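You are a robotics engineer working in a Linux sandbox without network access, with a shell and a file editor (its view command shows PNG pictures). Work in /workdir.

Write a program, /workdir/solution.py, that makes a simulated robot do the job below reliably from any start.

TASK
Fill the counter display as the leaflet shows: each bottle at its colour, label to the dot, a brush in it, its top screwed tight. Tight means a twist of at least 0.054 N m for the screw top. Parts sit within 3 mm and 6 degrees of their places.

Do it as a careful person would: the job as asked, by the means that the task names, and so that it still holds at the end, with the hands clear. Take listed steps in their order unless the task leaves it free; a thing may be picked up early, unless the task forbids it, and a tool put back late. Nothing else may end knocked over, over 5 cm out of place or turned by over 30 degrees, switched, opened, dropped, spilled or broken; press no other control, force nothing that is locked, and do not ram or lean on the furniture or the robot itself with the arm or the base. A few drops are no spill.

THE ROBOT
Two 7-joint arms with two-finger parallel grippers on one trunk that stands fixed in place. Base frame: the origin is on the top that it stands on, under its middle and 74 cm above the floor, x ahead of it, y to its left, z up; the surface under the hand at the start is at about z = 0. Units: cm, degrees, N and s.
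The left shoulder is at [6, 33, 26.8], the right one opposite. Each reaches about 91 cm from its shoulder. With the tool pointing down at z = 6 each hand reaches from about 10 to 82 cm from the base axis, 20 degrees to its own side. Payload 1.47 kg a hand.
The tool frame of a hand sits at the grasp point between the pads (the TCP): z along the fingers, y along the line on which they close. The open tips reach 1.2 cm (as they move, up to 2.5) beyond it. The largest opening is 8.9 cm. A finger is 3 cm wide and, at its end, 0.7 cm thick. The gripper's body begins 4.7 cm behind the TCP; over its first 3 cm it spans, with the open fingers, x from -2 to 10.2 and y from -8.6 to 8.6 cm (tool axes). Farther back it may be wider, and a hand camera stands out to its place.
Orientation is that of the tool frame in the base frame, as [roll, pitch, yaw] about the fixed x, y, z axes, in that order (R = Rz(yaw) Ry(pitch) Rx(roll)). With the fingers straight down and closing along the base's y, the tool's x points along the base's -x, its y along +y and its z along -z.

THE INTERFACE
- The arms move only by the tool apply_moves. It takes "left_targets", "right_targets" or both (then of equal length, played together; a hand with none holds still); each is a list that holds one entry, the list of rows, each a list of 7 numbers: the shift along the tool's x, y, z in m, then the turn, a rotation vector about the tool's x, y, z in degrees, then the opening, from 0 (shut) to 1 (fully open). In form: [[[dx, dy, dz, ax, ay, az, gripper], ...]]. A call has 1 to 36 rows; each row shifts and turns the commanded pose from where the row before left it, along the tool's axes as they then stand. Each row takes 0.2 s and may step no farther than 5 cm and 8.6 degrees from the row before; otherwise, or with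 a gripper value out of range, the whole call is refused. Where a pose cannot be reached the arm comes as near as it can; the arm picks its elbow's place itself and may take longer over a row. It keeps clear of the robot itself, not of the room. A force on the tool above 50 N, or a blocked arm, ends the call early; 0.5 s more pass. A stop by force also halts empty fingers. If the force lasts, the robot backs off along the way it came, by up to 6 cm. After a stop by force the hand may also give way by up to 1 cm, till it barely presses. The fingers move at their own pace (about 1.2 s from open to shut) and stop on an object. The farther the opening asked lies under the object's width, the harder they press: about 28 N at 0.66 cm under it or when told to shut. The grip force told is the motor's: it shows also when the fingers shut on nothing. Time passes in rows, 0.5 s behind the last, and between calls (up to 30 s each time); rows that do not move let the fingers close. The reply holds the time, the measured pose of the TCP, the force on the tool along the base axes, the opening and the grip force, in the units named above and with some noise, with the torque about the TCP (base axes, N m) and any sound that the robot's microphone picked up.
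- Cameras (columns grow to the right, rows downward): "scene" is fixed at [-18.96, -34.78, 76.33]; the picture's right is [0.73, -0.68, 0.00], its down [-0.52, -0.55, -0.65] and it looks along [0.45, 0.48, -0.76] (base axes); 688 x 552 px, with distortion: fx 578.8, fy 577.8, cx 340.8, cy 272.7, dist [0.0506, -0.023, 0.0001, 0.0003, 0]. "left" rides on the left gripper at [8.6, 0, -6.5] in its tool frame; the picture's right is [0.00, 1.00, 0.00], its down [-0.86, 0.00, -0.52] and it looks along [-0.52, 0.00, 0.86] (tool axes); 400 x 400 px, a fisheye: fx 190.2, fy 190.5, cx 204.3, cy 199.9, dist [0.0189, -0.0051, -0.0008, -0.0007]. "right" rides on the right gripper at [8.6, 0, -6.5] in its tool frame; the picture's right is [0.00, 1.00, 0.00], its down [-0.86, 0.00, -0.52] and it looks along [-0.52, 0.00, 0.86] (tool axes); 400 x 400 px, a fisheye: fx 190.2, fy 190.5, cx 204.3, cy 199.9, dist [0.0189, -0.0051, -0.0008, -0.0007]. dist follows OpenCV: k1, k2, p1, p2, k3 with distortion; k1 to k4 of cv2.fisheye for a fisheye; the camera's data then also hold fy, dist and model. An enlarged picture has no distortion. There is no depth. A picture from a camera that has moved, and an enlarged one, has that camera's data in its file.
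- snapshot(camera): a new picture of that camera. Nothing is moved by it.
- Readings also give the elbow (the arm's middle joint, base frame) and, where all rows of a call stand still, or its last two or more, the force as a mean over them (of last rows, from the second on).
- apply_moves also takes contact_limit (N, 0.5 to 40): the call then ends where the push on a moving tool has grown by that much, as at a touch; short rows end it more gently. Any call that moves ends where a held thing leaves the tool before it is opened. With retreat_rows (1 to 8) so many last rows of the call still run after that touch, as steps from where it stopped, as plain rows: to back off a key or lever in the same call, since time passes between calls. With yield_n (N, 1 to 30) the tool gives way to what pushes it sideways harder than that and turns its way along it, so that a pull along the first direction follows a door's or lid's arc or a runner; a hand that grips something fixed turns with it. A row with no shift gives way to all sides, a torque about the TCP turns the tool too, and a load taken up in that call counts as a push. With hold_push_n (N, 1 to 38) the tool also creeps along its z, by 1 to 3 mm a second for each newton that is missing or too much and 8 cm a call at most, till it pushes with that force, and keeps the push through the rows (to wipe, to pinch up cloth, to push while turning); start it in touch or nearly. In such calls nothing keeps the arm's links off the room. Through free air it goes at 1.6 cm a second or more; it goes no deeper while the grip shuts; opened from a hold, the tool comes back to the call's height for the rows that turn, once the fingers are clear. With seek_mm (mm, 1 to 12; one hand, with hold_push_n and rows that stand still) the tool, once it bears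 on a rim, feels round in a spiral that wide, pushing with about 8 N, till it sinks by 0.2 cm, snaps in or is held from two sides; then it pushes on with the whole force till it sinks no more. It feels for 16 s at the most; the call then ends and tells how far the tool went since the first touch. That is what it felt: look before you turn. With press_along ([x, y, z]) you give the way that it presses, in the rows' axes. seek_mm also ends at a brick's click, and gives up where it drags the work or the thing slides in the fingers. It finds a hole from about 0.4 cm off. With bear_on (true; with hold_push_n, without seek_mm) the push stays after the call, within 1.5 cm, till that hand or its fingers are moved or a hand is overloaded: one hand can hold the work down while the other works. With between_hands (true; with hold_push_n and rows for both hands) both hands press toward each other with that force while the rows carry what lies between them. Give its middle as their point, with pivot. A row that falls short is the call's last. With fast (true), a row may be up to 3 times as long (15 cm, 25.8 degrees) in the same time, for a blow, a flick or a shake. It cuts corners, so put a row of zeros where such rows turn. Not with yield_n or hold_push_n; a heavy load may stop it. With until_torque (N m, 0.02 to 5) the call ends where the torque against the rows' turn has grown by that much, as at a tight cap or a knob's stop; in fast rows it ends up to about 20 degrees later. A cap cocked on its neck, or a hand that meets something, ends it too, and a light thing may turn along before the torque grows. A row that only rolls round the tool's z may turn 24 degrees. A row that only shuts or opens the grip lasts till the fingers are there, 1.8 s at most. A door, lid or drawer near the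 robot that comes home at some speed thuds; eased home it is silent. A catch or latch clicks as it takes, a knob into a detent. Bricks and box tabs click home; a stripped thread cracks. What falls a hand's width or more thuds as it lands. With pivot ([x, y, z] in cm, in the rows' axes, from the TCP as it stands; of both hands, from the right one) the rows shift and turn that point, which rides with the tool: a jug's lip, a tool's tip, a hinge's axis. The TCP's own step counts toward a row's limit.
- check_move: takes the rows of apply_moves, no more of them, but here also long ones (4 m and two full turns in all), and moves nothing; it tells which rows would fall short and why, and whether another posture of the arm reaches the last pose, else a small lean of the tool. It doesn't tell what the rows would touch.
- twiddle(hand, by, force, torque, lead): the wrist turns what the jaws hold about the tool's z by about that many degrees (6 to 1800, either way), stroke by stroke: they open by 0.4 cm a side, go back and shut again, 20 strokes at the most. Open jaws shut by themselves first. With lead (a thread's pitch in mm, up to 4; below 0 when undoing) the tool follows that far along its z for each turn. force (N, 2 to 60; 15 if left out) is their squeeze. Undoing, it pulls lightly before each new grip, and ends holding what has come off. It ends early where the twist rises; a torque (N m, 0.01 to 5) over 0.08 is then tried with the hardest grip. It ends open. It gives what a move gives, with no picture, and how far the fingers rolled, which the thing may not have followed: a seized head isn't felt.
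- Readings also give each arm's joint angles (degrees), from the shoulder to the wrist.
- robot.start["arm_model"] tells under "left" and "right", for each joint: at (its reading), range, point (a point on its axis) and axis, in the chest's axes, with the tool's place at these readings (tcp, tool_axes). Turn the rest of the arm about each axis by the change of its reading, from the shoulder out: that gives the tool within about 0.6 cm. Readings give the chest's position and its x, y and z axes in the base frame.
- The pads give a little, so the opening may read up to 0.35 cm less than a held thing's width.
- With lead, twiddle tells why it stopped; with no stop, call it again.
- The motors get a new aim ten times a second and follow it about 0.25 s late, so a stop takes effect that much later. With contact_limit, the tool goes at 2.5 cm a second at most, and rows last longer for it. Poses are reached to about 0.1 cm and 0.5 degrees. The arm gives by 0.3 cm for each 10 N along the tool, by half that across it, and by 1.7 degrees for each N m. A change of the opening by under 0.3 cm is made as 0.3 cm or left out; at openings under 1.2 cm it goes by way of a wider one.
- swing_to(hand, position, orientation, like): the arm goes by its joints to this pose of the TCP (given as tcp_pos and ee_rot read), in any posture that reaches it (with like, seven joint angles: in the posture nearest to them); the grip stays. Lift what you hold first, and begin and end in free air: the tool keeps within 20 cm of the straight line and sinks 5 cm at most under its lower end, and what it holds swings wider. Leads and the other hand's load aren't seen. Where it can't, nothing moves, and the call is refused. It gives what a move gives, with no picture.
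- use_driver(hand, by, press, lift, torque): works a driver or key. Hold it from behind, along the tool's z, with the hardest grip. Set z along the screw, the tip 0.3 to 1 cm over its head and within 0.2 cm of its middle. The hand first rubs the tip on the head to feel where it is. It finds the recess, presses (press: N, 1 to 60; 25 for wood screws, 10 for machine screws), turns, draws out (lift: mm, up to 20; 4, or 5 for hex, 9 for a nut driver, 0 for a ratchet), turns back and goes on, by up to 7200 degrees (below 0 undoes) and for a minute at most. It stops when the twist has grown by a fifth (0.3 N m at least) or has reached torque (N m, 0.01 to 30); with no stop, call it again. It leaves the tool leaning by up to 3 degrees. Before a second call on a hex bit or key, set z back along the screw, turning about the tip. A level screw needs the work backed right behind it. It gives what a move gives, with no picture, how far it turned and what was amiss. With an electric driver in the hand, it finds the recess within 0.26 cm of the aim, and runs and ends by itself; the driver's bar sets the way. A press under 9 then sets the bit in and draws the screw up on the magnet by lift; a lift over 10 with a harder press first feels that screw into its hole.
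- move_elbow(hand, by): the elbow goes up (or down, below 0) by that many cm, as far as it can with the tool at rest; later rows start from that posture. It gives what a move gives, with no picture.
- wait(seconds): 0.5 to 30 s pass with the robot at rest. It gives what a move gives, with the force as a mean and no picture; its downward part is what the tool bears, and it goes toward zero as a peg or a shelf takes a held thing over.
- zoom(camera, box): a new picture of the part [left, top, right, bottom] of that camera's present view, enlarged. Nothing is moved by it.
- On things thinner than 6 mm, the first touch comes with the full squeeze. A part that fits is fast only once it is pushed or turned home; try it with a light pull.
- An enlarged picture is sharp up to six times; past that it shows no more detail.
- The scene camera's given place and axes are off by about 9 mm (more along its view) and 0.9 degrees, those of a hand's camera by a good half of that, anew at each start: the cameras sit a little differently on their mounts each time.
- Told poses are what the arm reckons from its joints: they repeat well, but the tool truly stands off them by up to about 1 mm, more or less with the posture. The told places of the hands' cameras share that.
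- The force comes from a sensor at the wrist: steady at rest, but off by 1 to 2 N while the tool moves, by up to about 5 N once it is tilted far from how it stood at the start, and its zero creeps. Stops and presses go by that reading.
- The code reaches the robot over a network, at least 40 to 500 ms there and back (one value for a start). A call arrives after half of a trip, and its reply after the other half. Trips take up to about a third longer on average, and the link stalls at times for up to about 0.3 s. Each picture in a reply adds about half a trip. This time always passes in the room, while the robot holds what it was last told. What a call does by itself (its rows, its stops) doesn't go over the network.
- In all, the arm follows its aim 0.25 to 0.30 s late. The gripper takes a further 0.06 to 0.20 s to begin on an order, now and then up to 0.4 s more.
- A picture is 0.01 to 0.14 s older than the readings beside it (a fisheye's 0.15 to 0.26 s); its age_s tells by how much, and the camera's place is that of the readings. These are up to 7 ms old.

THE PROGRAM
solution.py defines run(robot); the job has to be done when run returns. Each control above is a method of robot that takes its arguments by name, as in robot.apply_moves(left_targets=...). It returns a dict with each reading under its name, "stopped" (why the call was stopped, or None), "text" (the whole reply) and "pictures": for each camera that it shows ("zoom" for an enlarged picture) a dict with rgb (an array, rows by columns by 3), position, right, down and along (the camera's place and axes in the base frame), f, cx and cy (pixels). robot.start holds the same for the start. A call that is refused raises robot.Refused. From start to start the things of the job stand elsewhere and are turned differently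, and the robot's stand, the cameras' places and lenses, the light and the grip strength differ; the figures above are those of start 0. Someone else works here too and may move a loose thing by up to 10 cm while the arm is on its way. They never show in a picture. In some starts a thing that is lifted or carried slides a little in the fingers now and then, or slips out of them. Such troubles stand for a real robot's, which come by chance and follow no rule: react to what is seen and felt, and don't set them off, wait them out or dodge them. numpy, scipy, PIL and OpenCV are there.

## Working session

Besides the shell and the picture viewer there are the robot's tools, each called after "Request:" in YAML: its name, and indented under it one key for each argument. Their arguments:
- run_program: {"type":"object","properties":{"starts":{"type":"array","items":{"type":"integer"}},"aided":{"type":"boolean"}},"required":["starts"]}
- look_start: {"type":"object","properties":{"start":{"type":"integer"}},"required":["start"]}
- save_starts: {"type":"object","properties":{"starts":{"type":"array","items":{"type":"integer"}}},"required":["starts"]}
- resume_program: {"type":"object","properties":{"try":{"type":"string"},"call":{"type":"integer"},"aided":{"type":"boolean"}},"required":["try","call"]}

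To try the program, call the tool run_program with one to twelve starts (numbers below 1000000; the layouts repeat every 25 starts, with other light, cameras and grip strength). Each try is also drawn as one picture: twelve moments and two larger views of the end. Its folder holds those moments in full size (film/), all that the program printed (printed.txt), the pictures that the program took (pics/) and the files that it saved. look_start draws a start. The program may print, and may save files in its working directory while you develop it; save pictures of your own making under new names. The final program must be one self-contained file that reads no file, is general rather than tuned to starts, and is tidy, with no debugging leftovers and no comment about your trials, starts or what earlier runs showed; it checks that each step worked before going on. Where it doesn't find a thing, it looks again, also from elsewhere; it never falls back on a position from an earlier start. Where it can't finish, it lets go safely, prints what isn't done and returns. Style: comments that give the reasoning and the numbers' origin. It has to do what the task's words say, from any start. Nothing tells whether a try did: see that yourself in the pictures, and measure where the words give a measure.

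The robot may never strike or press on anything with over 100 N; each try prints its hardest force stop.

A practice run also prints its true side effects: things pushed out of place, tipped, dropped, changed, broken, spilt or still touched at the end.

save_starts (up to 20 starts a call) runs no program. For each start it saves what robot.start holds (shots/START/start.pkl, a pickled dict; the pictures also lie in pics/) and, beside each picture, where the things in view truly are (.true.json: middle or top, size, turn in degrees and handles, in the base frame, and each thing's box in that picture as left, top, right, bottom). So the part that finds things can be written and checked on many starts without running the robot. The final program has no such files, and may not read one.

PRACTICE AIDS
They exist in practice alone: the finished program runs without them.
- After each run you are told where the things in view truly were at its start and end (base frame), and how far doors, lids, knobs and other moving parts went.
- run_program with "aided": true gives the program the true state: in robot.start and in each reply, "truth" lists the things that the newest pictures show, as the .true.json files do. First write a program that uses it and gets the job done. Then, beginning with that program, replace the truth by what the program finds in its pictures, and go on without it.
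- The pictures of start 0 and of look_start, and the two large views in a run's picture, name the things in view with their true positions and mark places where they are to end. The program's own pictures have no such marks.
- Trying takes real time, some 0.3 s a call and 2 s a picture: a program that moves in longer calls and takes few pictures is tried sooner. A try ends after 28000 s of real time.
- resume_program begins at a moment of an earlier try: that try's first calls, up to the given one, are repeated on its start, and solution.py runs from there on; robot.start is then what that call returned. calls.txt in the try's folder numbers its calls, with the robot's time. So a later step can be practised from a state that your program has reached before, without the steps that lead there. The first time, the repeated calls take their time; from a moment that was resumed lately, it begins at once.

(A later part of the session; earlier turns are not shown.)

```bash
cd /workdir; cat src/50_room.py src/80_plan.py
```

```text
# ======================================================================================
# The room, and ways through it
# ======================================================================================

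# The robot's own fixed parts: the post with its plate, pole and head, and for each arm
# a flange, a column and the plugs behind it.
POLE = Pose((0, 0, 11), rot("y", -16.7))
FIXTURES = [(Pose((0, 0, 2)), (10, 10, 4), 5), (Pose((0, 0, 6)), (8, 8, 5), 4),
            (Pose((-2, 0, 9.3)), (18, 5.6, 3.6), 0), (POLE @ Pose((0, 0, 35)), (3.4, 3.4, 72), 1.7),
            (Pose((-20, 0, 81)), (16, 16, 12), 0)]
for _y in (-33, 33):
    FIXTURES += [(Pose((6, _y, 0.5)), (12.7, 12.7, 1.0), 6.35),
                 (Pose((6, _y, 8)), (9.4, 9.4, 16), 4.7), (Pose((-1, _y, 3)), (7, 5, 4), 1)]

# The balls (x, y, z, radius) round the post and the columns that the robot won't enter.
GUARDED = vec((0, 0, 3.4, 4.6), (0, 0, 8.2, 2.7),
              *[(*POLE.at((0, 0, z)), 1.4) for z in range(0, 60, 3)],
              *[(6 + x, y, z, radius) for y in (-33, 33) for x, z, radius
                in ((1.6, 6.4, 6.5), (-2.5, 6.4, 6.6), (1.6, 14.2, 5.3), (-0.8, 13.3, 6.2))])

# The air to leave round each part. The links get most: the robot picks its elbow's place.
FINGER_AIR, BODY_AIR, LINK_AIR, WALL_AIR = 0.1, 0.5, 2.0, 1.5
ROBOT_AIR, SURE_AIR = 0.0, 0.6  # beyond the guards, which are known to about the latter
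TRAVEL_AIR = 1.5    # added on the way from one place to another
SWING_AIR = 3.2     # swing_to refuses ways that pass nearer to the robot than about this
HIGHEST_THING = 12.0
# Away from its work a hand stays over the height of a bottle, as one may have been moved.
TRAVEL_FLOOR = 5.2
# The leaflet's stand and two wooden risers stand along the far side of the table.
FURNITURE_FROM, FURNITURE_HEIGHT, RISER_HEIGHT = 40.0, 28.0, 12.0


class Furniture:
    """All the space on the far side that no picture has seen through.

    A line of sight is free as far as the table, a known thing or the top of a riser.
    """

    def __init__(self):
        self.corner = vec(FURNITURE_FROM - 12, -110, 0.5)
        self.cells = self.corner + grid(*map(np.arange, (62, 221, FURNITURE_HEIGHT + 12)))
        self.unseen = ((self.cells[..., 0] >= FURNITURE_FROM)
                       & (self.cells[..., 2] < FURNITURE_HEIGHT))
        self.carve([], [])

    def carve(self, pictures, things):
        for picture in pictures:
            camera = picture.camera
            depth = cv2.erode(picture.bare, np.ones((2, 2))) * 1000
            for pose, size, _ in (box for thing in things for box in thing.boxes()):
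                corners = pose.at(box_corners(vec(*size) + 1.4))
                if pose.p[0] > FURNITURE_FROM - 15 and camera.local(corners)[:, 2].min() > 3:
                    cover = np.zeros_like(depth)
                    cv2.fillConvexPoly(cover, cv2.convexHull(np.int32(picture.project(corners))),
                                       norm(pose.p - camera.p) + max(size) / 2 + 1)
                    depth = np.maximum(depth, cover)
            cells = self.cells[self.unseen]
            hidden = picture.sample(cv2.erode(depth, np.ones((2, 2))), cells) < norm(cells - camera.p)
            over_wood = (cells[:, 2] > RISER_HEIGHT + 1) & (picture.sample(picture.wood, cells) > 0.9)
            self.unseen[self.unseen] = hidden & ~over_wood
        # Small clouds in the air are only where the hands stood in the way of each view.
        parts, _ = ndimage.label(ndimage.binary_opening(self.unseen, np.ones((2, 2, 1))))
        filled = (parts > 0) & (np.bincount(parts.ravel())[parts] > 1000)
        self.field = ndimage.distance_transform_edt(~filled) - 0.8

    def distance(self, points):
        cells = np.moveaxis(points - self.corner, -1, 0)
        return ndimage.map_coordinates(self.field, cells, order=1, mode="nearest")


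class Room:
    """What is known to be in the hands' way."""

    def __init__(self, hands):
        self.hands, self.things = hands, []
        # Nothing is assumed about the room beyond the part of the top that was seen.
        self.sides = [-52.0, 52.0]
        self.furniture = Furniture()

    def all(self, kind):
        return [thing for thing in self.things if thing.kind == kind]

    def shift(self, thing, pose):
        """Note a thing's new pose; what sits in it goes along."""
        for rider in self.things:
            if rider.base is thing:
                rider.pose = pose @ thing.pose.inverse() @ rider.pose
        thing.pose = pose

    def other(self, hand):
        return next(other for other in self.hands if other is not hand)

    def parking(self, hand, work):
        """A posture out of the other hand's way: the arm stands up over its base.

        The shoulder is broad, so it turns its narrow side to work that is close by.
        """
        to_work = hand.arm.mirror @ (work - hand.arm.shoulder)
        posture = vec(0, -25, 0, 55, 0, 35, 0)
        parked = np.abs(hand.posture - posture)[1:].max() < 20
        posture[0] = hand.posture[0] if parked else np.clip(hand.posture[0], -90, 90)
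        if norm(to_work[:2]) < 28:
            narrow = np.clip(heading(to_work), -170, 170)
            if not parked or abs(narrow - posture[0]) > 12:
                posture[0] = narrow
        return hand.posture if parked and posture[0] == hand.posture[0] else posture

    def distance(self, points, solids, floor):
        """From points to a floor, the walls, the furniture and the given solids."""
        x, y, z = np.moveaxis(points, -1, 0)
        d = np.minimum(z - floor, np.minimum(y - self.sides[0], self.sides[1] - y) - WALL_AIR)
        d = np.minimum(d, self.furniture.distance(points))
        if not self.things:     # before the table is mapped, things may stand anywhere
            d = np.minimum(d, z - HIGHEST_THING)
        low = z < HIGHEST_THING + 10
        if solids is not None and low.any():
            d[low] = np.minimum(d[low], solids.distance(points[low]))
        return d


class Obstacles:
    """The room as one arm meets it, with the other arm in a given posture."""

    fixtures = Solids(FIXTURES)

    def __init__(self, room, hand, other_posture, skip=()):
        self.room, self.hand, self.arm = room, hand, hand.arm
        self.floor, self.robot_air = 0.0, ROBOT_AIR
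        boxes = [box for thing in room.things if thing not in skip and thing is not hand.load
                 for box in thing.boxes()]
        self.solids = Solids(boxes) if boxes else None
        other = room.other(hand)
        tcp, R, links = other.arm.forward(other_posture[None])
        balls = hand_balls(FULL_OPENING)[FINGER_BALLS // 2 - 5:]
        self.other = np.vstack([np.c_[links[0], BALLS[:, 3] + GUARD],
                                np.c_[Pose(tcp[0], R[0]).at(balls[:, :3]), balls[:, 3] + 2.0]])
        self.guarded = np.vstack([GUARDED, self.other])

    def widened(self, robot_air, floor=0.0):
        wider = copy.copy(self)
        wider.floor, wider.robot_air = floor, robot_air
        return wider

    def for_swings(self, more_air=0.0):
        return self.widened(SWING_AIR + more_air, TRAVEL_FLOOR)

    @staticmethod
    def between(points, radii, others, other_radii):
        square = (np.sum(points ** 2, axis=-1)[..., None] - 2 * points @ others.swapaxes(-1, -2)
                  + np.sum(others ** 2, axis=-1)[..., None, :])
        return (np.sqrt(np.abs(square)) - radii[:, None] - other_radii).min(axis=(-1, -2))

    def airs_of(self, points, radii, guards, air):
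        """For each set of balls, the spare air in the room and toward the robot's guards."""
        room = np.minimum(self.room.distance(points, self.solids, self.floor) - air,
                          self.fixtures.distance(points) - np.minimum(air, BODY_AIR))
        return ((room - radii).min(axis=-1),
                self.between(points, radii + guards, self.guarded[:, :3], self.guarded[:, 3]))

    def hand_airs(self, tcp, R, balls):
        points = tcp[:, None] + balls[:, :3] @ R.swapaxes(1, 2)
        air = np.full(len(balls), BODY_AIR)
        air[:FINGER_BALLS] = FINGER_AIR
        return (*self.airs_of(points, balls[:, 3], balls[:, 4], air), points)

    def arm_airs(self, q, balls):
        tcp, R, links = self.arm.forward(q)
        *airs, points = self.hand_airs(tcp, R, balls)
        moving, thick = BALL_LINK >= 3, BALLS[:, 3] + GUARD
        room, robot = np.minimum(
            airs, self.airs_of(links[:, moving], BALLS[moving, 3], GUARD, LINK_AIR))
        robot = np.minimum(robot, self.between(links[:, ~moving], thick[~moving],
                                               self.other[:, :3], self.other[:, 3]))
        ends = [(points, balls[:, 3] + balls[:, 4], 4),
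                (links[:, BALL_LINK == 6], thick[BALL_LINK == 6], 3),
                (links[:, BALL_LINK == 5], thick[BALL_LINK == 5], 1)]
        for middles, radii, last_link in ends:
            inner = BALL_LINK <= last_link
            robot = np.minimum(robot, self.between(middles, radii, links[:, inner], thick[inner]))
        return room, robot

    def arm_spare(self, q, balls):
        """The spare air in each posture; below zero, something is too close."""
        room, robot = self.arm_airs(q, balls)
        return np.minimum(room, 2 * (robot - self.robot_air))

    def sees(self, posture, camera, target):
        """Whether the line of sight passes everything, this arm included."""
        line = np.linspace(target + UP * 0.5, camera, 40)[:-8]
        width = np.full(len(line), 0.4)
        links = self.arm.forward(posture[None])[2][0]
        blocks = [self.fixtures.distance(line).min() - 0.4,
                  self.between(line, width, self.other[:, :3], self.other[:, 3] - GUARD),
                  self.between(line, width, links, BALLS[:, 3])]
        if self.solids is not None:
            blocks.append(self.solids.distance(line).min() - 0.4)
        return min(blocks) > 0

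    def dots_in_sight(self, display, tool, balls):
        """How many of the display's dots the hand's camera would see well from a pose."""
        camera = Pose(tool.at(CAMERA_PLACE), tool.R @ CAMERA_AXES)
        dots = display.at(DOTS)
        ways = unit(dots - camera.p)
        dots = dots[(ways @ camera.R[:, 2] > 0.62) & (ways[:, 2] < -0.5)]
        if not len(dots):
            return 0
        ends = dots[:, None] + circle(DOT_RADIUS + 0.15, 0.1, 6)
        lines = np.linspace(ends, camera.p, 40, axis=2)[:, :, 1:-7].reshape(len(dots), -1, 3)
        past_hand = self.between(lines, np.full(lines.shape[1], 0.1), tool.at(balls[:, :3]),
                                 balls[:, 3])
        return int(np.sum((past_hand > 0) & (self.solids.distance(lines).min(axis=1) > 0)))

    def way_out(self, posture, balls, more_air=0.0):
        """The nearest posture, in a straight line from this one, that has room for a swing."""
        wider = self.for_swings(more_air)
        if wider.arm_spare(posture[None], balls)[0] >= 0:
            return posture
        start = self.arm.pose(posture)
        least = min(0.0, self.arm_spare(posture[None], balls)[0] - 0.05)
        ways = vec(UP, *[unit(level(yaw) + UP * rise)
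                         for rise in (1, 0) for yaw in range(0, 360, 30)])
        q = np.tile(posture, (len(ways), 1))
        for distance in range(2, 21, 2):
            reached = self.arm.follow(q, Pose(start.p + distance * ways, start.R))
            fine = (self.arm.slack(reached) > 1) & (np.abs(reached - q).max(axis=1) < 20)
            q, ways = reached[fine], ways[fine]
            fine = self.arm_spare(q, balls) >= least if len(q) else []
            q, ways = q[fine], ways[fine]
            if not len(q):
                return None
            spare = wider.arm_spare(q, balls)
            if spare.max() >= 0:
                return q[spare.argmax()]
        return None

    def postures(self, poses, balls, count=1):
        """The best postures that lead straight through the poses, as (cost, first, last)."""
        path = along_path(poses, 3.0, 20.0)
        room, robot, _ = self.hand_airs(np.array([pose.p for pose in path]),
                                        np.array([pose.R for pose in path]), balls)
        if room.min() < 0 or robot.min() < ROBOT_AIR:
            return []
        first = self.arm.inverse(poses[0])
        first = first[self.arm.slack(first) > 3]
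        # An upright elbow (third and fifth joint near zero) keeps the arm over the things
        # and clear of the post; a straight wrist or arm makes the joints race, and a wrist
        # that is bent backward has a long way back.
        cost = (np.abs(first[:, [2, 4]]).sum(axis=1) / 120 + np.abs(first[:, 0]) / 400
                + np.maximum(np.abs(first[:, 2]) - 55, 0) / 40
                + np.abs(first - self.hand.posture).max(axis=1) / 500
                + np.clip(25 - first[:, 5], 0, 25) / 10
                + np.maximum(50 - first[:, 3], 0) / 10)
        for failed in self.hand.failed_postures:
            distance, turned = self.arm.pose(failed).gap(poses[0])
            cost += (5 * np.maximum(1 - np.abs(first - failed).max(axis=1) / 40, 0)
                     + (distance < HOVER + 1 and turned < 10))
        alive, q = np.arange(len(first)), first
        least = np.tile(vec(1.5, SWING_AIR + 0.5), (len(first), 1))
        for pose in path:
            if not len(alive):
                return []
            reached = self.arm.follow(q, pose)
            fine = (self.arm.slack(reached) > 2) & (np.abs(reached - q).max(axis=1) < 30)
            alive, q = alive[fine], reached[fine]
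            if len(alive):
                least[alive] = np.minimum(least[alive], np.transpose(self.arm_airs(q, balls)))
                cost[alive] += np.maximum(10 - self.arm.slack(q), 0) / (10 * len(path))
                fine = np.all(least[alive] >= (0, ROBOT_AIR), axis=1)
                alive, q = alive[fine], q[fine]
        cost = (cost[alive] + (vec(1.5, SWING_AIR + 0.5) - least[alive]) @ (0.8, 1.0)
                + 3 * np.maximum(SURE_AIR - least[alive, 1], 0))
        best = ((cost[i], first[alive[i]], q[i]) for i in np.argsort(cost)[:count + 1])
        return list(itertools.islice((ends for ends in best if all(
            self.way_out(end, balls) is not None for end in ends[1:len(poses) + 1])), count))

    def free_roll(self, posture, way):
        """How many degrees the tool can roll about a top, one way (1) or the other (-1)."""
        start, q = self.arm.pose(posture), [posture]
        for angle in range(15, 346, 15):
            reached = self.arm.follow(q[-1][None], start @ upright((0, 0, 0), way * angle))[0]
            if self.arm.slack(reached) < 1.5 or np.abs(reached - q[-1]).max() > 25:
                break
            q.append(reached)
        spare = self.widened(SURE_AIR).arm_spare(np.array(q), hand_balls(TOP_WIDTH + LET_GO["top"]))
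        return 15 * (np.argmin(np.append(spare >= min(0, spare[0] - 0.05), False)) - 1)

    def route(self, goal, balls, keep_up, seed):
< truncated lines 288-378 >
...alls(hand):
        balls = hand_balls(hand.asked if hand.load is None else hand.opening)
        return balls if hand.load is None else with_load(balls, hand.load.kind, hand.hold)

    def travel(self, hand, goal, pose=None):
        """Swing to a posture; out of a cramped place and into one, go in a straight line."""
        obstacles, balls = self.obstacles(hand), self.balls(hand)
        pose = pose or hand.arm.pose(goal)
        is_open_bottle = hand.load is not None and hand.load.kind == "bottle"
        for attempt in range(4):
            more_air = (0.0, 1.5, 0.0, 3.0)[attempt]
            out, entry = (obstacles.way_out(q, balls, more_air) for q in (hand.posture, goal))
            if out is not None and np.any(out != hand.posture):
                by = hand.arm.pose(out).p - hand.arm.pose(hand.posture).p
                hand.move(hand.aim.shifted(by), rest=0)
            way = obstacles.for_swings(more_air).route(
                goal if entry is None else entry, balls,
                hand.hold.R[:, 2] if is_open_bottle else None, attempt)
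            try:
                for posture in self.short_swings(hand, way or []):
                    hand.swing(posture, pose if np.all(posture == goal) else None)
            except Refusal:
                continue
            if way is not None:
                if np.any(way[-1] != goal):
                    hand.move(pose, rest=0)
                return
        hand.failed_postures.append(goal)
        raise Trouble(f"there is no free way for the {hand.side} arm")

    @staticmethod
    def short_swings(hand, way):
        """The way in swings so short that the robot takes them instead of finding its own."""
        for a, b in zip([hand.posture] + way, way):
            for count in itertools.count(1):
                q = np.linspace(a, b, 4 * count + 1)
                tcp = hand.arm.forward(q)[0]
                bulge = tcp[2::4] - (tcp[:-1:4] + tcp[4::4]) / 2
                if norm(bulge).max() < 8 and bulge[:, 2].min() > -2:
                    break
            yield from (*q[4:-1:4], b)

    def park(self, hand, work):
        posture = self.room.parking(hand, work)
        if np.abs(posture - hand.posture).max() < 1:
            return None
        q = np.linspace(np.append(hand.posture[0], posture[1:]), posture, 12)
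        if self.obstacles(hand).for_swings().arm_spare(q, self.balls(hand)).min() >= 0:
            with contextlib.suppress(Trouble):
                return self.travel(hand, posture)
        self.stand_back(self.room.other(hand))
        return self.travel(hand, posture)

    def stand_back(self, hand):
        """Take a hand to its own side, so that the other shoulder has room to turn."""
        obstacles = self.obstacles(hand)
        for yaw in (0, 45, -45, 90, -90, 180):
            pose = Pose((32, 0.6 * hand.arm.shoulder[1], 26), rot("z", yaw) @ hand.aim.R)
            for _, posture, _ in obstacles.postures([pose], self.balls(hand)):
                return self.travel(hand, posture, pose)
        return None

    def go(self, hand, posture, pose, work):
        self.park(self.room.other(hand), work)
        self.working = hand
        self.travel(hand, posture, pose)

    def cost_of(self, hand):
        """Changing hands takes time."""
        return 0.0 if hand is self.working else 0.8


# ======================================================================================
# Choosing a hand, a grasp and a place
# ======================================================================================

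PAD = 1.55      # half a pad's width
HOVER = 7.0     # how far before its work a hand stops to look

# How much wider than a thing the fingers open to come down, and to let go. The latter
# clears the neighbouring pockets.
OPEN = {"bottle": 1.8, "top": 1.5, "brush": 1.3, "card": 2.8}
LET_GO = {"bottle": 0.8, "top": 1.0, "brush": 1.0, "card": 1.3}

# How far a thing is lifted when it is taken, and from how high it is put down. The card's
# foot has to pass over the tops in the display.
LIFT = {"bottle": 3.0, "top": 3.0, "brush": HOVER, "card": 10.0}
DESCENT = {"bottle": HOVER, "top": HOVER, "brush": HOVER, "card": 10.0}

# Grips as (lean of the tool from the thing's axis, height of the pads' lowest corner over
# the thing's foot, how far their other corner reaches past the axis). The heights clear a
# pocket's rim, the table and the rack; the reach clears the table under a lying thing.
GRIPS = {"bottle": [(0, 1.6, PAD)] + [(lean, 1.45, 1.2) for lean in (15, 38, 58, 90)],
         "top": [(0, 1.2, PAD), (38, 0.35, 0.78), (58, 0.35, 0.78), (90, 0.15, 0.78)],
         "brush": [(0, 4.4, PAD), (15, 4.4, 2.45), (30, 4.4, 2.15), (90, 4.4, 0.42)],
         "card": [(0, 8.2, PAD)]}
GRASP_YAWS = {"bottle": 45, "top": 15, "brush": 15, "card": 180}    # the step between them

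# The most that a posture may cost (an easy one costs under 1). A stop on the table is
# preferred to an awkward posture, where ways are tight and the robot may refuse them.
LIMITS = (2.3, 3.8, np.inf)


def width_in(kind, grasp):
    """How wide a thing is along the closing line of a grasp."""
    line = np.abs(grasp.R[:, 1])
    if kind == "top" and line[2] > 0.9:
        return TOP_LENGTH
    return BOTTLE_DIAGONAL if kind == "bottle" and line[:2].min() > 0.5 else WIDTHS[kind]


def grasps(kind, pose):
    """Tool poses in the frame of a thing that stands or lies so, with their costs."""
    for (lean, low, past), yaw, sign in itertools.product(
            GRIPS[kind], range(0, 360, GRASP_YAWS[kind]), (1, -1)):
        R = tool_down(yaw, sign * lean)
        width = width_in(kind, Pose(R=R))
        corner = sign * level(yaw) * (past - 2 * PAD * np.cos(np.radians(lean))) + UP * low
        grasp = Pose(corner + sign * PAD * R[:, 0] - tip_reach(width) * R[:, 2], R)
        # A top that doesn't stand upright may be taken from its open end as well.
        for each in (grasp, END_FOR_END @ grasp)[:1 + (kind == "top")]:
            if (lean or sign > 0) and is_handy(pose.R @ each.R):
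                if not pose.is_upright:
                    yield 2 * (1 + (pose @ each).R[2, 2]), each
                elif width == WIDTHS[kind]:
                    yield lean / 25, each
    if kind == "top" and abs(pose.R[2, 2]) < 0.1:
        yield from end_grasps(pose)


def end_grasps(pose):
    """A lying top by its two ends, for where the broad side of the hand has no room."""
    middle = pose.at((0, 0, TOP_LENGTH / 2))
    for turned, tilt in itertools.product((90, -90), (0, 25, -25, 45, -45, 58, -58)):
        R = tool_down(heading(pose.R[:, 2]) + turned, tilt)
        # The pads' lowest corner reaches past the axis by as much as in the other grips.
        inside = 0.78 / (abs(R[2, 0]) - R[2, 2])
        tcp = (middle + (inside - tip_reach(TOP_LENGTH)) * R[:, 2]
               + np.sign(tilt) * (PAD - inside) * R[:, 0])
        yield 0.5 + abs(tilt) / 60, pose.inverse() @ Pose(tcp, R)


def is_handy(R):
    """At the table the pads have to be level, and the fingers to point down by 28 degrees."""
    return abs(R[2, 1]) < 0.05 and R[2, 2] < -0.47


def backed(pose, by=HOVER):
    return pose @ Pose((0, 0, -by))


class Planner:
    """Plans for one thing in the room as it stands, or as if the thing had another pose.

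    A thing goes home, to its seat in the display, if some grasp allows that. Else it is
    stood on the open table to be taken anew. If even that can't be done, it is first
    shifted to a better place; a top that stands on its head has to lie in between.
    """

    def __init__(self, room, mover, thing, seat, pose=None):
        self.room, self.mover, self.thing, self.seat = room, mover, thing, seat
        self.kind, self.pose = thing.kind, pose or thing.pose
        self.display = room.all("display")[0].pose
        self.known = {}

    def goals(self):
        goals = ["home"] if self.thing.is_oriented else []
        goals += ["stand"] if self.kind in ("bottle", "top") else []
        goals += ["lie"] if self.pose.is_inverted else []
        return goals + ([] if self.pose.is_upright else ["shift"])

    def remember(self, name, pose, find):
        key = (name, *np.round(pose.p, 1), *np.round(pose.R, 2).ravel())
            self.known[key] = find()

    def homes(self):
        """Poses in the display; a round thing may sit at any yaw."""
        yaws = range(0, 360, 30) if self.kind in ("top", "brush") else [0]
        places = [(0.0, self.display @ upright(self.seat, yaw)) for yaw in yaws]
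        if self.kind == "card":     # both of its faces bear the same print
            places.append((5.0, self.display @ upright(self.seat, 180)))
        return places

    def free_places(self, stance):
        """Poses on the open table, best within both arms' easy reach."""
        points = grid(np.arange(13, 43, 3), np.arange(-45, 46, 3), [3]).reshape(-1, 3)
        others = [thing for thing in self.room.things if thing is not self.thing]
        solids = Solids(FIXTURES + [box for thing in others for box in thing.boxes()])
        air = np.minimum(solids.distance(points), self.room.furniture.distance(points))
        reach = vec(*[norm((points - hand.arm.shoulder)[:, :2]) for hand in self.room.hands])
        way = norm((points - self.pose.p)[:, :2])
        cost = (np.maximum(9 - air, 0) / 3 + way / 60 + np.maximum(reach.max(axis=0) - 58, 0) / 8
                + np.maximum(28 - reach.min(axis=0), 0) / 5)
        cost[air < 3.5] = np.inf
        if self.pose.is_upright:
            cost[way < 4] = np.inf
        places = []
        while len(places) < 180 and np.isfinite(cost.min()):
            best = points[cost.argmin()]
            places += [(cost.min(), upright(best * (1, 1, 0), yaw) @ stance)
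                       for yaw in range(0, 360, 30)]
            cost[norm(points - best) < 7] = np.inf
        return places

    def places(self, goal):
        if goal in ("home", "screw"):
            return self.homes()
        middle = self.pose.at(CORES[self.kind].mean(axis=0))
        stance = {"stand": Pose(), "lie": LYING.get(self.kind),
                  "shift": self.pose.shifted(-middle * (1, 1, 0))}[goal]
        return self.remember(("places", goal), self.pose, lambda: self.free_places(stance))

    def leads_on(self, place, goal, limit):
        """Whether the thing can make its next move from this place, with some ease to spare."""
        if goal == "home":
            return True
        if self.kind == "top" and goal == "stand":
            place = upright(place.p)
        planner = Planner(self.room, self.mover, self.thing, self.seat, place)
        planner.known = self.known
        onward = "home" if place.is_upright or self.kind == "brush" else "stand"
        onward = "lie" if place.is_inverted else onward
        return self.remember(("onward", limit), place,
                             lambda: any(planner.takes(onward, limit - 0.3, hasty=True)))

    def reach(self, hand, path, opening):
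        """The obstacles, and the best cost and posture for a way down to a tool's pose and up."""
        obstacles = self.remember(hand, Pose(path[1].p.round()), lambda: self.mover.obstacles(
            hand, path[1].p, [self.thing]))
        postures = obstacles.postures(path, hand_balls(opening))
        return (obstacles, *postures[0][:2]) if postures else (obstacles, np.nan, None)

    def reach_to_take(self, hand, grasp):
        tool = self.pose @ grasp
        path = [backed(tool), tool, tool.raised(LIFT[self.kind])]
        return self.reach(hand, path, width_in(self.kind, grasp) + OPEN[self.kind])[1:]

    def reach_to_put(self, hand, grasp, place, goal):
        tool, width = place @ grasp, width_in(self.kind, grasp)
        path = [tool.raised(DESCENT[self.kind]), tool, backed(tool)]
        obstacles, cost, posture = self.reach(hand, path, width + LET_GO[self.kind])
        if posture is not None and goal in ("home", "screw"):
            balls = hand_balls(width)
            if goal == "home":
                balls = with_load(balls, self.kind, grasp.inverse())
            seen = obstacles.dots_in_sight(self.display, path[0], balls)
            cost += 1.0 / seen if seen else np.nan
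        if np.isfinite(cost) and goal == "screw":
            # A top is screwed on by rolling the tool, best in few strokes.
            down = hand.arm.follow(posture[None], tool, 8)[0]
            back, forth = (obstacles.free_roll(down, way) for way in (-1, 1))
            cost += 150 / (back + forth) - forth / 300 if back + forth >= 45 else np.nan
        return cost, posture

    def puts(self, hand, grasp, goal, limit=np.inf, hasty=False):
        """Each (cost, posture, place) that puts the thing down with this grasp, the best first."""
        def solve(option):
            cost, place = option
            more, posture = self.remember((hand, goal), place @ grasp,
                                          lambda: self.reach_to_put(hand, grasp, place, goal))
            return (more, (cost + more, posture, place)) if more <= limit else None

        is_plain = width_in(self.kind, grasp) == WIDTHS[self.kind] and grasp.R[2, 2] < 0.1
        options = [(cost, (cost, place)) for cost, place in self.places(goal)
                   if (is_plain if goal in ("home", "screw") else is_handy(place.R @ grasp.R))]
        return ranked(options, solve, np.inf if hasty else {"home": 0.7, "screw": -1}.get(goal, 1.5))

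    def takes(self, goal, limit, hasty=False):
        """Each (hand, posture, grasp) with which the thing can be put at a goal, the best first."""
        def solve(option):
            hand, grasp = option
            cost, posture = self.remember((hand, "take"), self.pose @ grasp,
                                          lambda: self.reach_to_take(hand, grasp))
            for more, _, _ in self.puts(hand, grasp, goal, limit, hasty) if cost <= limit else ():
                return cost + more, (hand, posture, grasp)
            return None

        options = [(cost + self.mover.cost_of(hand), (hand, grasp))
                   for cost, grasp in grasps(self.kind, self.pose) for hand in self.room.hands]
        return ranked(options, solve, np.inf if hasty else 0.5)

    def best_put(self, hand, grasp, goal, limit):
        """The best (posture, place) from which the thing can go on, or None."""
        for _, posture, place in itertools.islice(self.puts(hand, grasp, goal, limit), 30):
            if self.leads_on(place, goal, limit):
                return posture, place
        return None

    def best_take(self):
        for limit, goal in itertools.product(LIMITS, self.goals()):
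            for hand, posture, grasp in itertools.islice(self.takes(goal, limit), 6):
                if self.best_put(hand, grasp, goal, limit):
                    dbg("plan", goal, limit)  # DBG
                    return hand, posture, grasp
        return None
```

```bash
cd /workdir; sed -n 280,385p src/50_room.py
```

```text
            reached = self.arm.follow(q[-1][None], start @ upright((0, 0, 0), way * angle))[0]
            if self.arm.slack(reached) < 1.5 or np.abs(reached - q[-1]).max() > 25:
                break
            q.append(reached)
        spare = self.widened(SURE_AIR).arm_spare(np.array(q), hand_balls(TOP_WIDTH + LET_GO["top"]))
        return 15 * (np.argmin(np.append(spare >= min(0, spare[0] - 0.05), False)) - 1)

    def route(self, goal, balls, keep_up, seed):
        """Postures that lead from the present one to the goal by straight joint moves.

        keep_up is a direction in the tool frame that has to stay about upright.
        """
        start = self.hand.posture
        ends = np.array([start, goal])
        end_places, end_axes, _ = self.arm.forward(ends)
        end_spares = self.arm_spare(ends, balls) - 0.1
        # The wrist can't change over to its other side (the sixth joint's sign) without a lean.
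        lean = 0.9 if start[5] * goal[5] > 0 and seed < 2 else 0.35
        if keep_up is not None:
            lean = min(lean, (end_axes @ keep_up)[:, 2].min() - 0.05)

        def is_free(a, b):
            q = np.linspace(a, b, int(np.abs(b - a)[:6].max() / 2 + abs(b - a)[6] / 6) + 3)
            tcp, R, _ = self.arm.forward(q)
            if keep_up is not None and (R @ keep_up)[:, 2].min() < lean:
                return False
            # Near either end the way can't be roomier than that end itself.
            need = (end_spares + 0.1 * norm(tcp[:, None] - end_places)).min(axis=1)
            need = np.minimum(need, TRAVEL_AIR if seed < 2 else 0.3)
            return all((self.arm_spare(q[part], balls) >= need[part]).all()
                       for part in (np.s_[::5], np.s_[:]))

        def lifted(q, by):
            pose = self.arm.pose(q).shifted(by)
            if keep_up is not None and lean > 0.5:
                now = pose.R @ keep_up
                pose.R = turn(np.degrees(np.cross(now, UP))) @ pose.R
            return self.arm.follow(q[None], pose, 8)[0]

        if is_free(start, goal):
            return [goal]
        # Two trees grow from the ends, first just upward and then ever more at random.
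        random = np.random.default_rng(seed)
        trees = [[[start]], [[goal]]]
        for attempt in range(400):
            side = attempt % 2
            if attempt < 8:
                via = lifted(ends[side], UP * (5, 10, 16, 24)[attempt // 2])
            else:
                spread = min(attempt / 2, 50)
                via = start + random.uniform(-0.1, 1.1) * (goal - start)
                via = lifted(via + random.normal(0, spread, 7), UP * random.uniform(0, 15))
            if self.arm.slack(via) < 3 or self.arm_spare(via[None], balls)[0] < 0:
                continue
            links = [next((branch for branch in sorted(tree, key=lambda b: (
                len(b) * 40 + norm(b[-1] - via)))[:3] if is_free(branch[-1], via)), None)
                for tree in trees]
            if all(links):
                way = links[0] + [via] + links[1][::-1]
                for i in range(len(way) - 2, 0, -1):
                    if is_free(way[i - 1], way[i + 1]):
                        del way[i]
                return way[1:]
            for tree, branch in zip(trees, links):
                if branch:
                    tree.append(branch + [via])
        return None


def ranked(options, solve, usual=0.5):
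    """Solutions in the order of their whole cost, solving no more options than needed.

    options are (cost, option); solve(option) gives None or (further cost, solution). An
    option that is still unsolved is taken to have the usual further cost.
    """
    solved = []
    for index, (cost, option) in enumerate(sorted(options, key=lambda pair: pair[0])[:1500]):
        while solved and solved[0][0] < cost + usual:
            yield heapq.heappop(solved)[2]
        answer = solve(option)
        if answer is not None:
            heapq.heappush(solved, (cost + answer[0], index, answer[1]))
    yield from (solution for _, _, solution in sorted(solved))


class Mover:
    """Takes a hand to a posture, after the other arm has got out of the way."""

    def __init__(self, room):
        self.room, self.working = room, None

    def obstacles(self, hand, work=None, skip=()):
        """With the other arm as it stands, or as it will be parked for work at this place."""
        other = self.room.other(hand)
        posture = other.posture if work is None else self.room.parking(other, work)
        return Obstacles(self.room, hand, posture, skip)

    @staticmethod
    def balls(hand):
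        balls = hand_balls(hand.asked if hand.load is None else hand.opening)
        return balls if hand.load is None else with_load(balls, hand.load.kind, hand.hold)

    def travel(self, hand, goal, pose=None):
        """Swing to a posture; out of a cramped place and into one, go in a straight line."""
        obstacles, balls = self.obstacles(hand), self.balls(hand)
        pose = pose or hand.arm.pose(goal)
```

```bash
cd /workdir; cat src/85_work.py
```

```text
# ======================================================================================
# Taking and putting
# ======================================================================================

# Where a thing's foot sits in the display, and how high above that it would meet the rim
# which it has to pass: a pocket's, a neck's, a brush's head or the slot's.
SEAT_HEIGHTS = {"bottle": 1.2, "brush": 1.9, "top": 5.5}
RIMS = {"bottle": 1.0, "brush": 4.2, "top": 1.6, "card": DISPLAY_TOP - SLOT[2]}
SLIDE = 1.0     # room for a load that has slid down in the fingers

# The task asks for 0.054 N m, and the torque reads to 0.015. The thread runs freely for
# nearly two turns; then its twist rises to 0.1 within 25 degrees, where it bottoms out.
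SNUG, TIGHT = 0.03, 0.075


def seat_of(kind, k):
    return SLOT if kind == "card" else vec(*POCKETS[k][:2], SEAT_HEIGHTS[kind])


def tries(spread, pitch, count):
    """Shifts along two axes, the likeliest first for errors of this spread."""
    steps = pitch * np.arange(-8, 9)
    shifts = grid(steps, steps).reshape(-1, 2)
    return shifts[np.argsort(norm(shifts / spread), kind="stable")[:count]]


class Worker:
    def __init__(self, room, mover, eyes):
        self.room, self.mover, self.eyes = room, mover, eyes

    def grasp(self, hand, thing, tool):
        """From over a thing, go down and shut the fingers on it."""
        hand.width = width_in(thing.kind, thing.pose.inverse() @ tool)
        hand.move(backed(tool, HOVER - 2), rest=0)
        if hand.move(tool, contact_limit=5) and hand.pose.gap(tool)[0] > 0.3:
            hand.move(backed(tool), rest=0)
            raise Missing(thing, thing.middle)
        # A bottle that is held over its edges may turn onto its faces.
        hand.grip((WIDTHS["bottle"] if thing.kind == "bottle" else hand.width) - 0.8)
        dbg("gripped", thing.kind, hand.side, hand.opening, tool.local(hand.pose.p))  # DBG
        if hand.is_empty or hand.opening > hand.width + 0.3:
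            hand.grip(hand.width + OPEN[thing.kind])
            hand.move(backed(tool), rest=0)
            raise Missing(thing, thing.middle)
        # The pads centre the thing between them, but along them it stays where it was.
        hand.hold = (tool.inverse() @ thing.pose).shifted(-tool.local(hand.pose.p) * (1, 0, 1))
        hand.load, hand.has_missed = thing, False

    def take(self, thing, hand, posture, grasp):
        hand.grip(width_in(thing.kind, grasp) + OPEN[thing.kind])
        self.mover.go(hand, posture, backed(thing.pose @ grasp), thing.middle)
        hand.move(backed(thing.pose @ grasp), rest=0)
        is_card = thing.kind == "card"
        picture = hand.zoom(thing.pose.at(CORES[thing.kind].mean(axis=0)), 9 if is_card else 4)
        try:
            self.eyes.confirm(picture, thing)
            if read_marks(picture, thing):
                raise Trouble(f"the {thing.kind} is turned otherwise than it seemed")
            tool = thing.pose @ grasp
            hand.check_reach(backed(tool), tool, tool.raised(LIFT[thing.kind]))
            self.grasp(hand, thing, tool)
        except Missing:
            hand.failed_postures.append(posture)
            raise
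        hand.move(tool.raised(LIFT[thing.kind]), step=2.5, rest=0)
        hand.zoom(hand.pose.at(hand.hold.at(CORES[thing.kind].mean(axis=0))), 3.5)  # DBG

    @staticmethod
    def let_go(hand, kind):
        hand.load = None
        hand.grip(hand.width + LET_GO[kind])
        hand.aim = hand.pose
        hand.move(backed(hand.aim, 3), step=1.5, rest=0)
        hand.move(backed(hand.aim, HOVER - 3), rest=0)

    def carry(self, hand, posture, place):
        """Bring the load over a place; gives the tool's pose for that place."""
        tool = place @ hand.hold.inverse()
        self.mover.go(hand, posture, tool.raised(DESCENT[hand.load.kind]), tool.p)
        hand.move(tool.raised(DESCENT[hand.load.kind]), rest=0)
        hand.check_reach(tool, backed(tool))
        hand.zoom(hand.pose.at(hand.hold.at(CORES[hand.load.kind].mean(axis=0))), 3.5)  # DBG
        return tool

    @staticmethod
    def touch_down(hand, tool, rim=0.0, limit=3.0, step=0.18):
        """Go down to just under a pose, slowly from where the load may meet a rim.

        Gives how far over the pose the hand has stopped.
        """
        slow_from = tool.raised(rim + SLIDE)
        if hand.aim.p[2] < slow_from.p[2] + 0.1 or not hand.move(slow_from, step=0.5, rest=0,
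                                                                 contact_limit=4):
            hand.move(tool.raised(-0.5), step=step, contact_limit=limit)
        return hand.pose.p[2] - tool.p[2]

    def set_down(self, hand, posture, place):
        thing = hand.load
        height = self.touch_down(hand, self.carry(hand, posture, place))
        dbg("set down", thing.kind, height, hand.reading("wrist_force"))  # DBG
        thing.pose = place
        self.let_go(hand, thing.kind)

    def insert(self, hand, posture, place, k):
        """Put the load into the display, which is measured again from right over the place."""
        thing, display = hand.load, self.room.all("display")[0]
        seat = display.pose.inverse() @ place
        self.carry(hand, posture, place)
        self.eyes.measure_display(hand, seat.p)
        place = display.pose @ seat
        over = (place @ hand.hold.inverse()).raised(DESCENT[thing.kind])
        hand.move(over, rest=0)
        try:
            {"bottle": self.sink_in, "brush": self.dip_in, "top": self.cap,
             "card": self.slot_in}[thing.kind](hand, place)
        except Trouble:
            hand.has_missed = True
            hand.move(hand.aim.raised(over.p[2] - hand.aim.p[2]), rest=0)
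            raise
        thing.pose, thing.base, thing.home, thing.troubles = place, display, k, 0
        self.let_go(hand, thing.kind)

    def tighten(self, top, hand, posture, place, grasp):
        """Take hold from right above of a top that sits on its bottle, and screw it on."""
        display = self.room.all("display")[0]
        seat = display.pose.inverse() @ place
        hand.grip(TOP_WIDTH + LET_GO["top"])
        self.mover.go(hand, posture, backed(place @ grasp), place.p)
        self.eyes.measure_display(hand, seat.p)
        top.pose = display.pose @ seat
        hand.check_reach(backed(top.pose @ grasp), top.pose @ grasp)
        self.grasp(hand, top, top.pose @ grasp)
        hand.load = None    # the bottle bears it
        wrist = Wrist(hand, self.mover.obstacles(hand, skip=[top]))
        try:
            top.is_tight = wrist.screw()
        finally:
            hand.grip(TOP_WIDTH + LET_GO["top"])
            wrist.roll(-wrist.angle, angle=23.5)    # the way up is known to be free from there
            self.let_go(hand, "top")
        if not top.is_tight:
            raise Trouble("a top doesn't get tight")

    @staticmethod
    def ease_in(hand, deep_enough):
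        """Get a load off the rim on which it rests; tells if the tool has sunk to a height.

        A push alone may do that, and a spiral after it would only drag the display.
        """
        for _ in range(4):
            before = hand.pose.p[2]
            hand.press(8)
            dbg("  pressed", hand.pose.p[2] - deep_enough, hand.reading("wrist_force"))  # DBG
            if before - hand.pose.p[2] < 0.15 or hand.reading("wrist_force")[2] > 5.5:
                break
        if hand.pose.p[2] > deep_enough:
            hand.press(5, seek_mm=5)
            dbg("  sought", hand.pose.p[2] - deep_enough, hand.reading("wrist_force"))  # DBG
        height = hand.pose.p[2]
        hand.press(3)
        return height <= deep_enough

    def sink_in(self, hand, place):
        """A bottle that lands on its pocket's rim has to sink by the pocket's depth."""
        tool = place @ hand.hold.inverse()
        height = self.touch_down(hand, tool, RIMS["bottle"])
        dbg("feel bottle", height)  # DBG
        if height > 0.6 and not self.ease_in(hand, hand.pose.p[2] - 0.55):
            raise Trouble("the bottle doesn't go into its pocket")

    def dip_in(self, hand, place):
        """A brush is too slender to feel round with: where it lands, try a little beside it."""
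        tool = place @ hand.hold.inverse()
        # The pads fix the brush's place across them; along them it is known less well.
        along_pads = np.cross(tool.R[:, 1], UP)
        for along, across in tries((1.0, 0.55), 0.25, 19):
            aim = tool.shifted(along * along_pads + across * tool.R[:, 1])
            hand.move(aim.raised(RIMS["brush"] + SLIDE), rest=0)
            height = self.touch_down(hand, aim, RIMS["brush"], step=0.35)
            dbg("feel brush", along, across, height)  # DBG
            if height < 1.2:
                return
            hand.move(aim.raised(RIMS["brush"] + SLIDE), rest=0)
        raise Trouble("the brush doesn't go into the bottle")

    def cap(self, hand, place):
        """Get a top over the brush's head and onto the neck.

        The thread takes hold at once, so that lifting the top then would pull the bottle out.
        To be sure of each height, a touch on the head first tells how far the top has slid.
        """
        tool = place @ hand.hold.inverse()
        beside = tool.shifted(0.8 * tool.R[:, 1])
        hand.move(beside.raised(HOVER - 1), rest=0)
        slid = self.touch_down(hand, beside.raised(RIMS["top"]))
        if slid < -0.4:
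            raise Trouble("the top meets no brush's head")
        tool = tool.raised(slid)
        hand.move(hand.aim.raised(0.5), tool.raised(RIMS["top"] + 0.5))
        self.touch_down(hand, tool, RIMS["top"])
        dbg("feel top", slid, hand.pose.p[2] - tool.p[2])  # DBG
        # Once it is past the head, that guides it onto the neck.
        if not self.ease_in(hand, tool.p[2] + 0.9):
            raise Trouble("the top doesn't go over the brush's head")

    def slot_in(self, hand, place):
        """The slot is only 0.1 cm wider and longer than the card, so one corner goes in first.

        With that corner drawn against the slot's end, the other one just clears the rim.
        """
        rim, half = place.raised(RIMS["card"]), vec(CARD_LENGTH / 2, 0, 0)

        def tool(end, lean, inset, across, depth, yaw=0.0):
            """One corner leads by a lean, so far from its end of the slot and under the rim."""
            corner = Pose(end * half + (-end * inset, across, -depth),
                          rot("z", yaw) @ rot("y", end * lean))
            return rim @ corner @ Pose(-end * half) @ hand.hold.inverse()

        def corner(end):
            return rim.local((hand.pose @ hand.hold).at(end * half))

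        # Touching the display beside the slot tells how the card now sits in the fingers.
        end = np.sign(hand.hold.R[0, 0])
        hand.move(tool(-end, 6, 0, 0.7, -8), rest=0)
        heights = {}
        for each in (-end, end):
            hand.move(tool(each, 6, 0, 0.7, -SLIDE - 0.8), rest=0)
            hand.move(tool(each, 6, 0, 0.7, 1.3), step=0.1, contact_limit=1.5)
            heights[each] = corner(each)[2]
            hand.move(hand.aim.raised(1.0), rest=0)
        droop = np.degrees((heights[1] - heights[-1]) / CARD_LENGTH)
        dbg("card heights", heights, droop)  # DBG
        hand.hold = hand.hold @ Pose((0, 0, -(heights[1] + heights[-1]) / 2), rot("y", droop))

        # The joints stick and slip by as much as the slot's play, so each dab goes where the
        # slot is likeliest after the places that the earlier ones have really met.
        places = np.arange(-0.6, 0.6, 0.01)
        odds = np.exp(-np.abs(places) / 0.15)
        for _ in range(40):
            across = places[ndimage.gaussian_filter1d(odds, 3).argmax()]
            hand.move(tool(end, 6, 1.5, across, -0.35), rest=0)
            hand.move(tool(end, 6, 1.5, across, 0.5), step=0.08, contact_limit=1.5)
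            dbg("corner", across, corner(end))  # DBG
            if corner(end)[2] < -0.3:
                across = corner(end)[1]
                break
            odds[np.abs(places - corner(end)[1]) < 0.04] *= 0.2
            odds[np.abs(places - across) < 0.04] *= 0.8
            hand.move(tool(end, 6, 1.5, across, -0.35), rest=0)
        else:
            raise Trouble("the card's corner doesn't find the slot")
        if not hand.move(tool(end, 6, -1.2, across, 0.5), step=0.08, contact_limit=2):
            raise Trouble("the card's corner doesn't find the slot's end")
        wall = CARD_LENGTH / 2 - end * corner(end)[0]
        dbg("wall", wall, corner(end), hand.reading("wrist_force"))  # DBG
        for press, yaw in ((0.12, 0), (0.2, 0), (0.15, 0.4), (0.15, -0.4), (0.3, 0)):
            hand.move(tool(end, 3.5, wall - press, across, 0.5, yaw), angle=1.0)
            dbg("  pressed", hand.reading("wrist_force"), hand.reading("ft_torque"))  # DBG
            hand.move(tool(end, 0, wall - press, across, 0.5, yaw), angle=0.25, contact_limit=3.5)
            dbg("level", press, yaw, corner(end), corner(-end), hand.reading("wrist_force"), hand.reading("ft_torque"))  # DBG
            if corner(-end)[2] < -0.3:
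                hand.move(tool(end, 0, wall, across, 0.6, yaw))
                height = self.touch_down(hand, tool(end, 0, wall, across, RIMS["card"], yaw), 0, 5, 0.12)
                dbg("card down", height, hand.reading("wrist_force"), hand.reading("ft_torque"))  # DBG
                if height < 0.2:
                    return
        raise Trouble("the card doesn't go down into the slot")


class Wrist:
    """Rolls a hand about a top that it holds from above."""

    def __init__(self, hand, obstacles):
        self.hand, self.obstacles = hand, obstacles
        self.angle = 0.0    # how far it has rolled, all strokes summed

    def twist(self):
        return -float(self.hand.reading("ft_torque") @ self.hand.pose.R[:, 2])

    def stroke(self, by):
        return [self.hand.aim @ upright((0, 0, 0), angle)
                for angle in np.linspace(0, by, 2 + int(abs(by) // 120))[1:]]

    def room(self, way):
        room = self.obstacles.free_roll(self.hand.posture, way)
        while room > 0 and not self.hand.reaches(*self.stroke(way * room)):
            room -= 15 * (1 + room // 90)
        return max(room, 0)

    def roll(self, by, **how):
        start = self.hand.pose
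        try:
            return self.hand.move(*self.stroke(by), **how)
        finally:
            self.angle += by + wrap((start.inverse() @ self.hand.pose).yaw - by)

    def screw(self):
        """Turn the top stroke by stroke, and at last by small steps. Tells if it got tight."""
        self.roll(0, rest=4)
        slack, end, turned = self.twist(), self.room(1), 0.0
        twists = None   # those read after each small step, once a stroke has met resistance
        while turned < 1000 and len(twists or []) < 12:
            if end - self.angle < 10:
                self.hand.grip(TOP_WIDTH + LET_GO["top"])
                end, room = self.angle, self.room(-1)
                if room < 30:
                    return False
                self.roll(-room, angle=23.5, rest=4)
                slack = self.twist()
                self.hand.grip(TOP_WIDTH - 0.8)
            before = self.angle
            if twists is None:
                # A light push follows the thread. The arm runs on for a quarter of a second
                # after a stop, so it turns slowly.
                if self.roll(min(end - self.angle, 165), angle=5.0, rest=0, until_torque=0.05,
                             hold_push_n=3):
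                    twists = [0.0]
            else:
                self.roll(4.0, rest=3)
                twists.append(self.twist() - slack)
                if np.mean(twists[-2:]) > TIGHT:
                    dbg("screw tight", turned, np.array(twists))  # DBG
                    # The twist has turned the bottle to the end of its play in the pocket.
                    self.roll(-4.0)
                    return True
                if len(twists) > 5 and max(twists[-3:]) < SNUG:
                    dbg("screw false alarm", turned, np.array(twists))  # DBG
                    twists = None
            turned += max(self.angle - before, 2.0)
        dbg("screw fails", turned, np.array(twists or []))  # DBG
        return False
```

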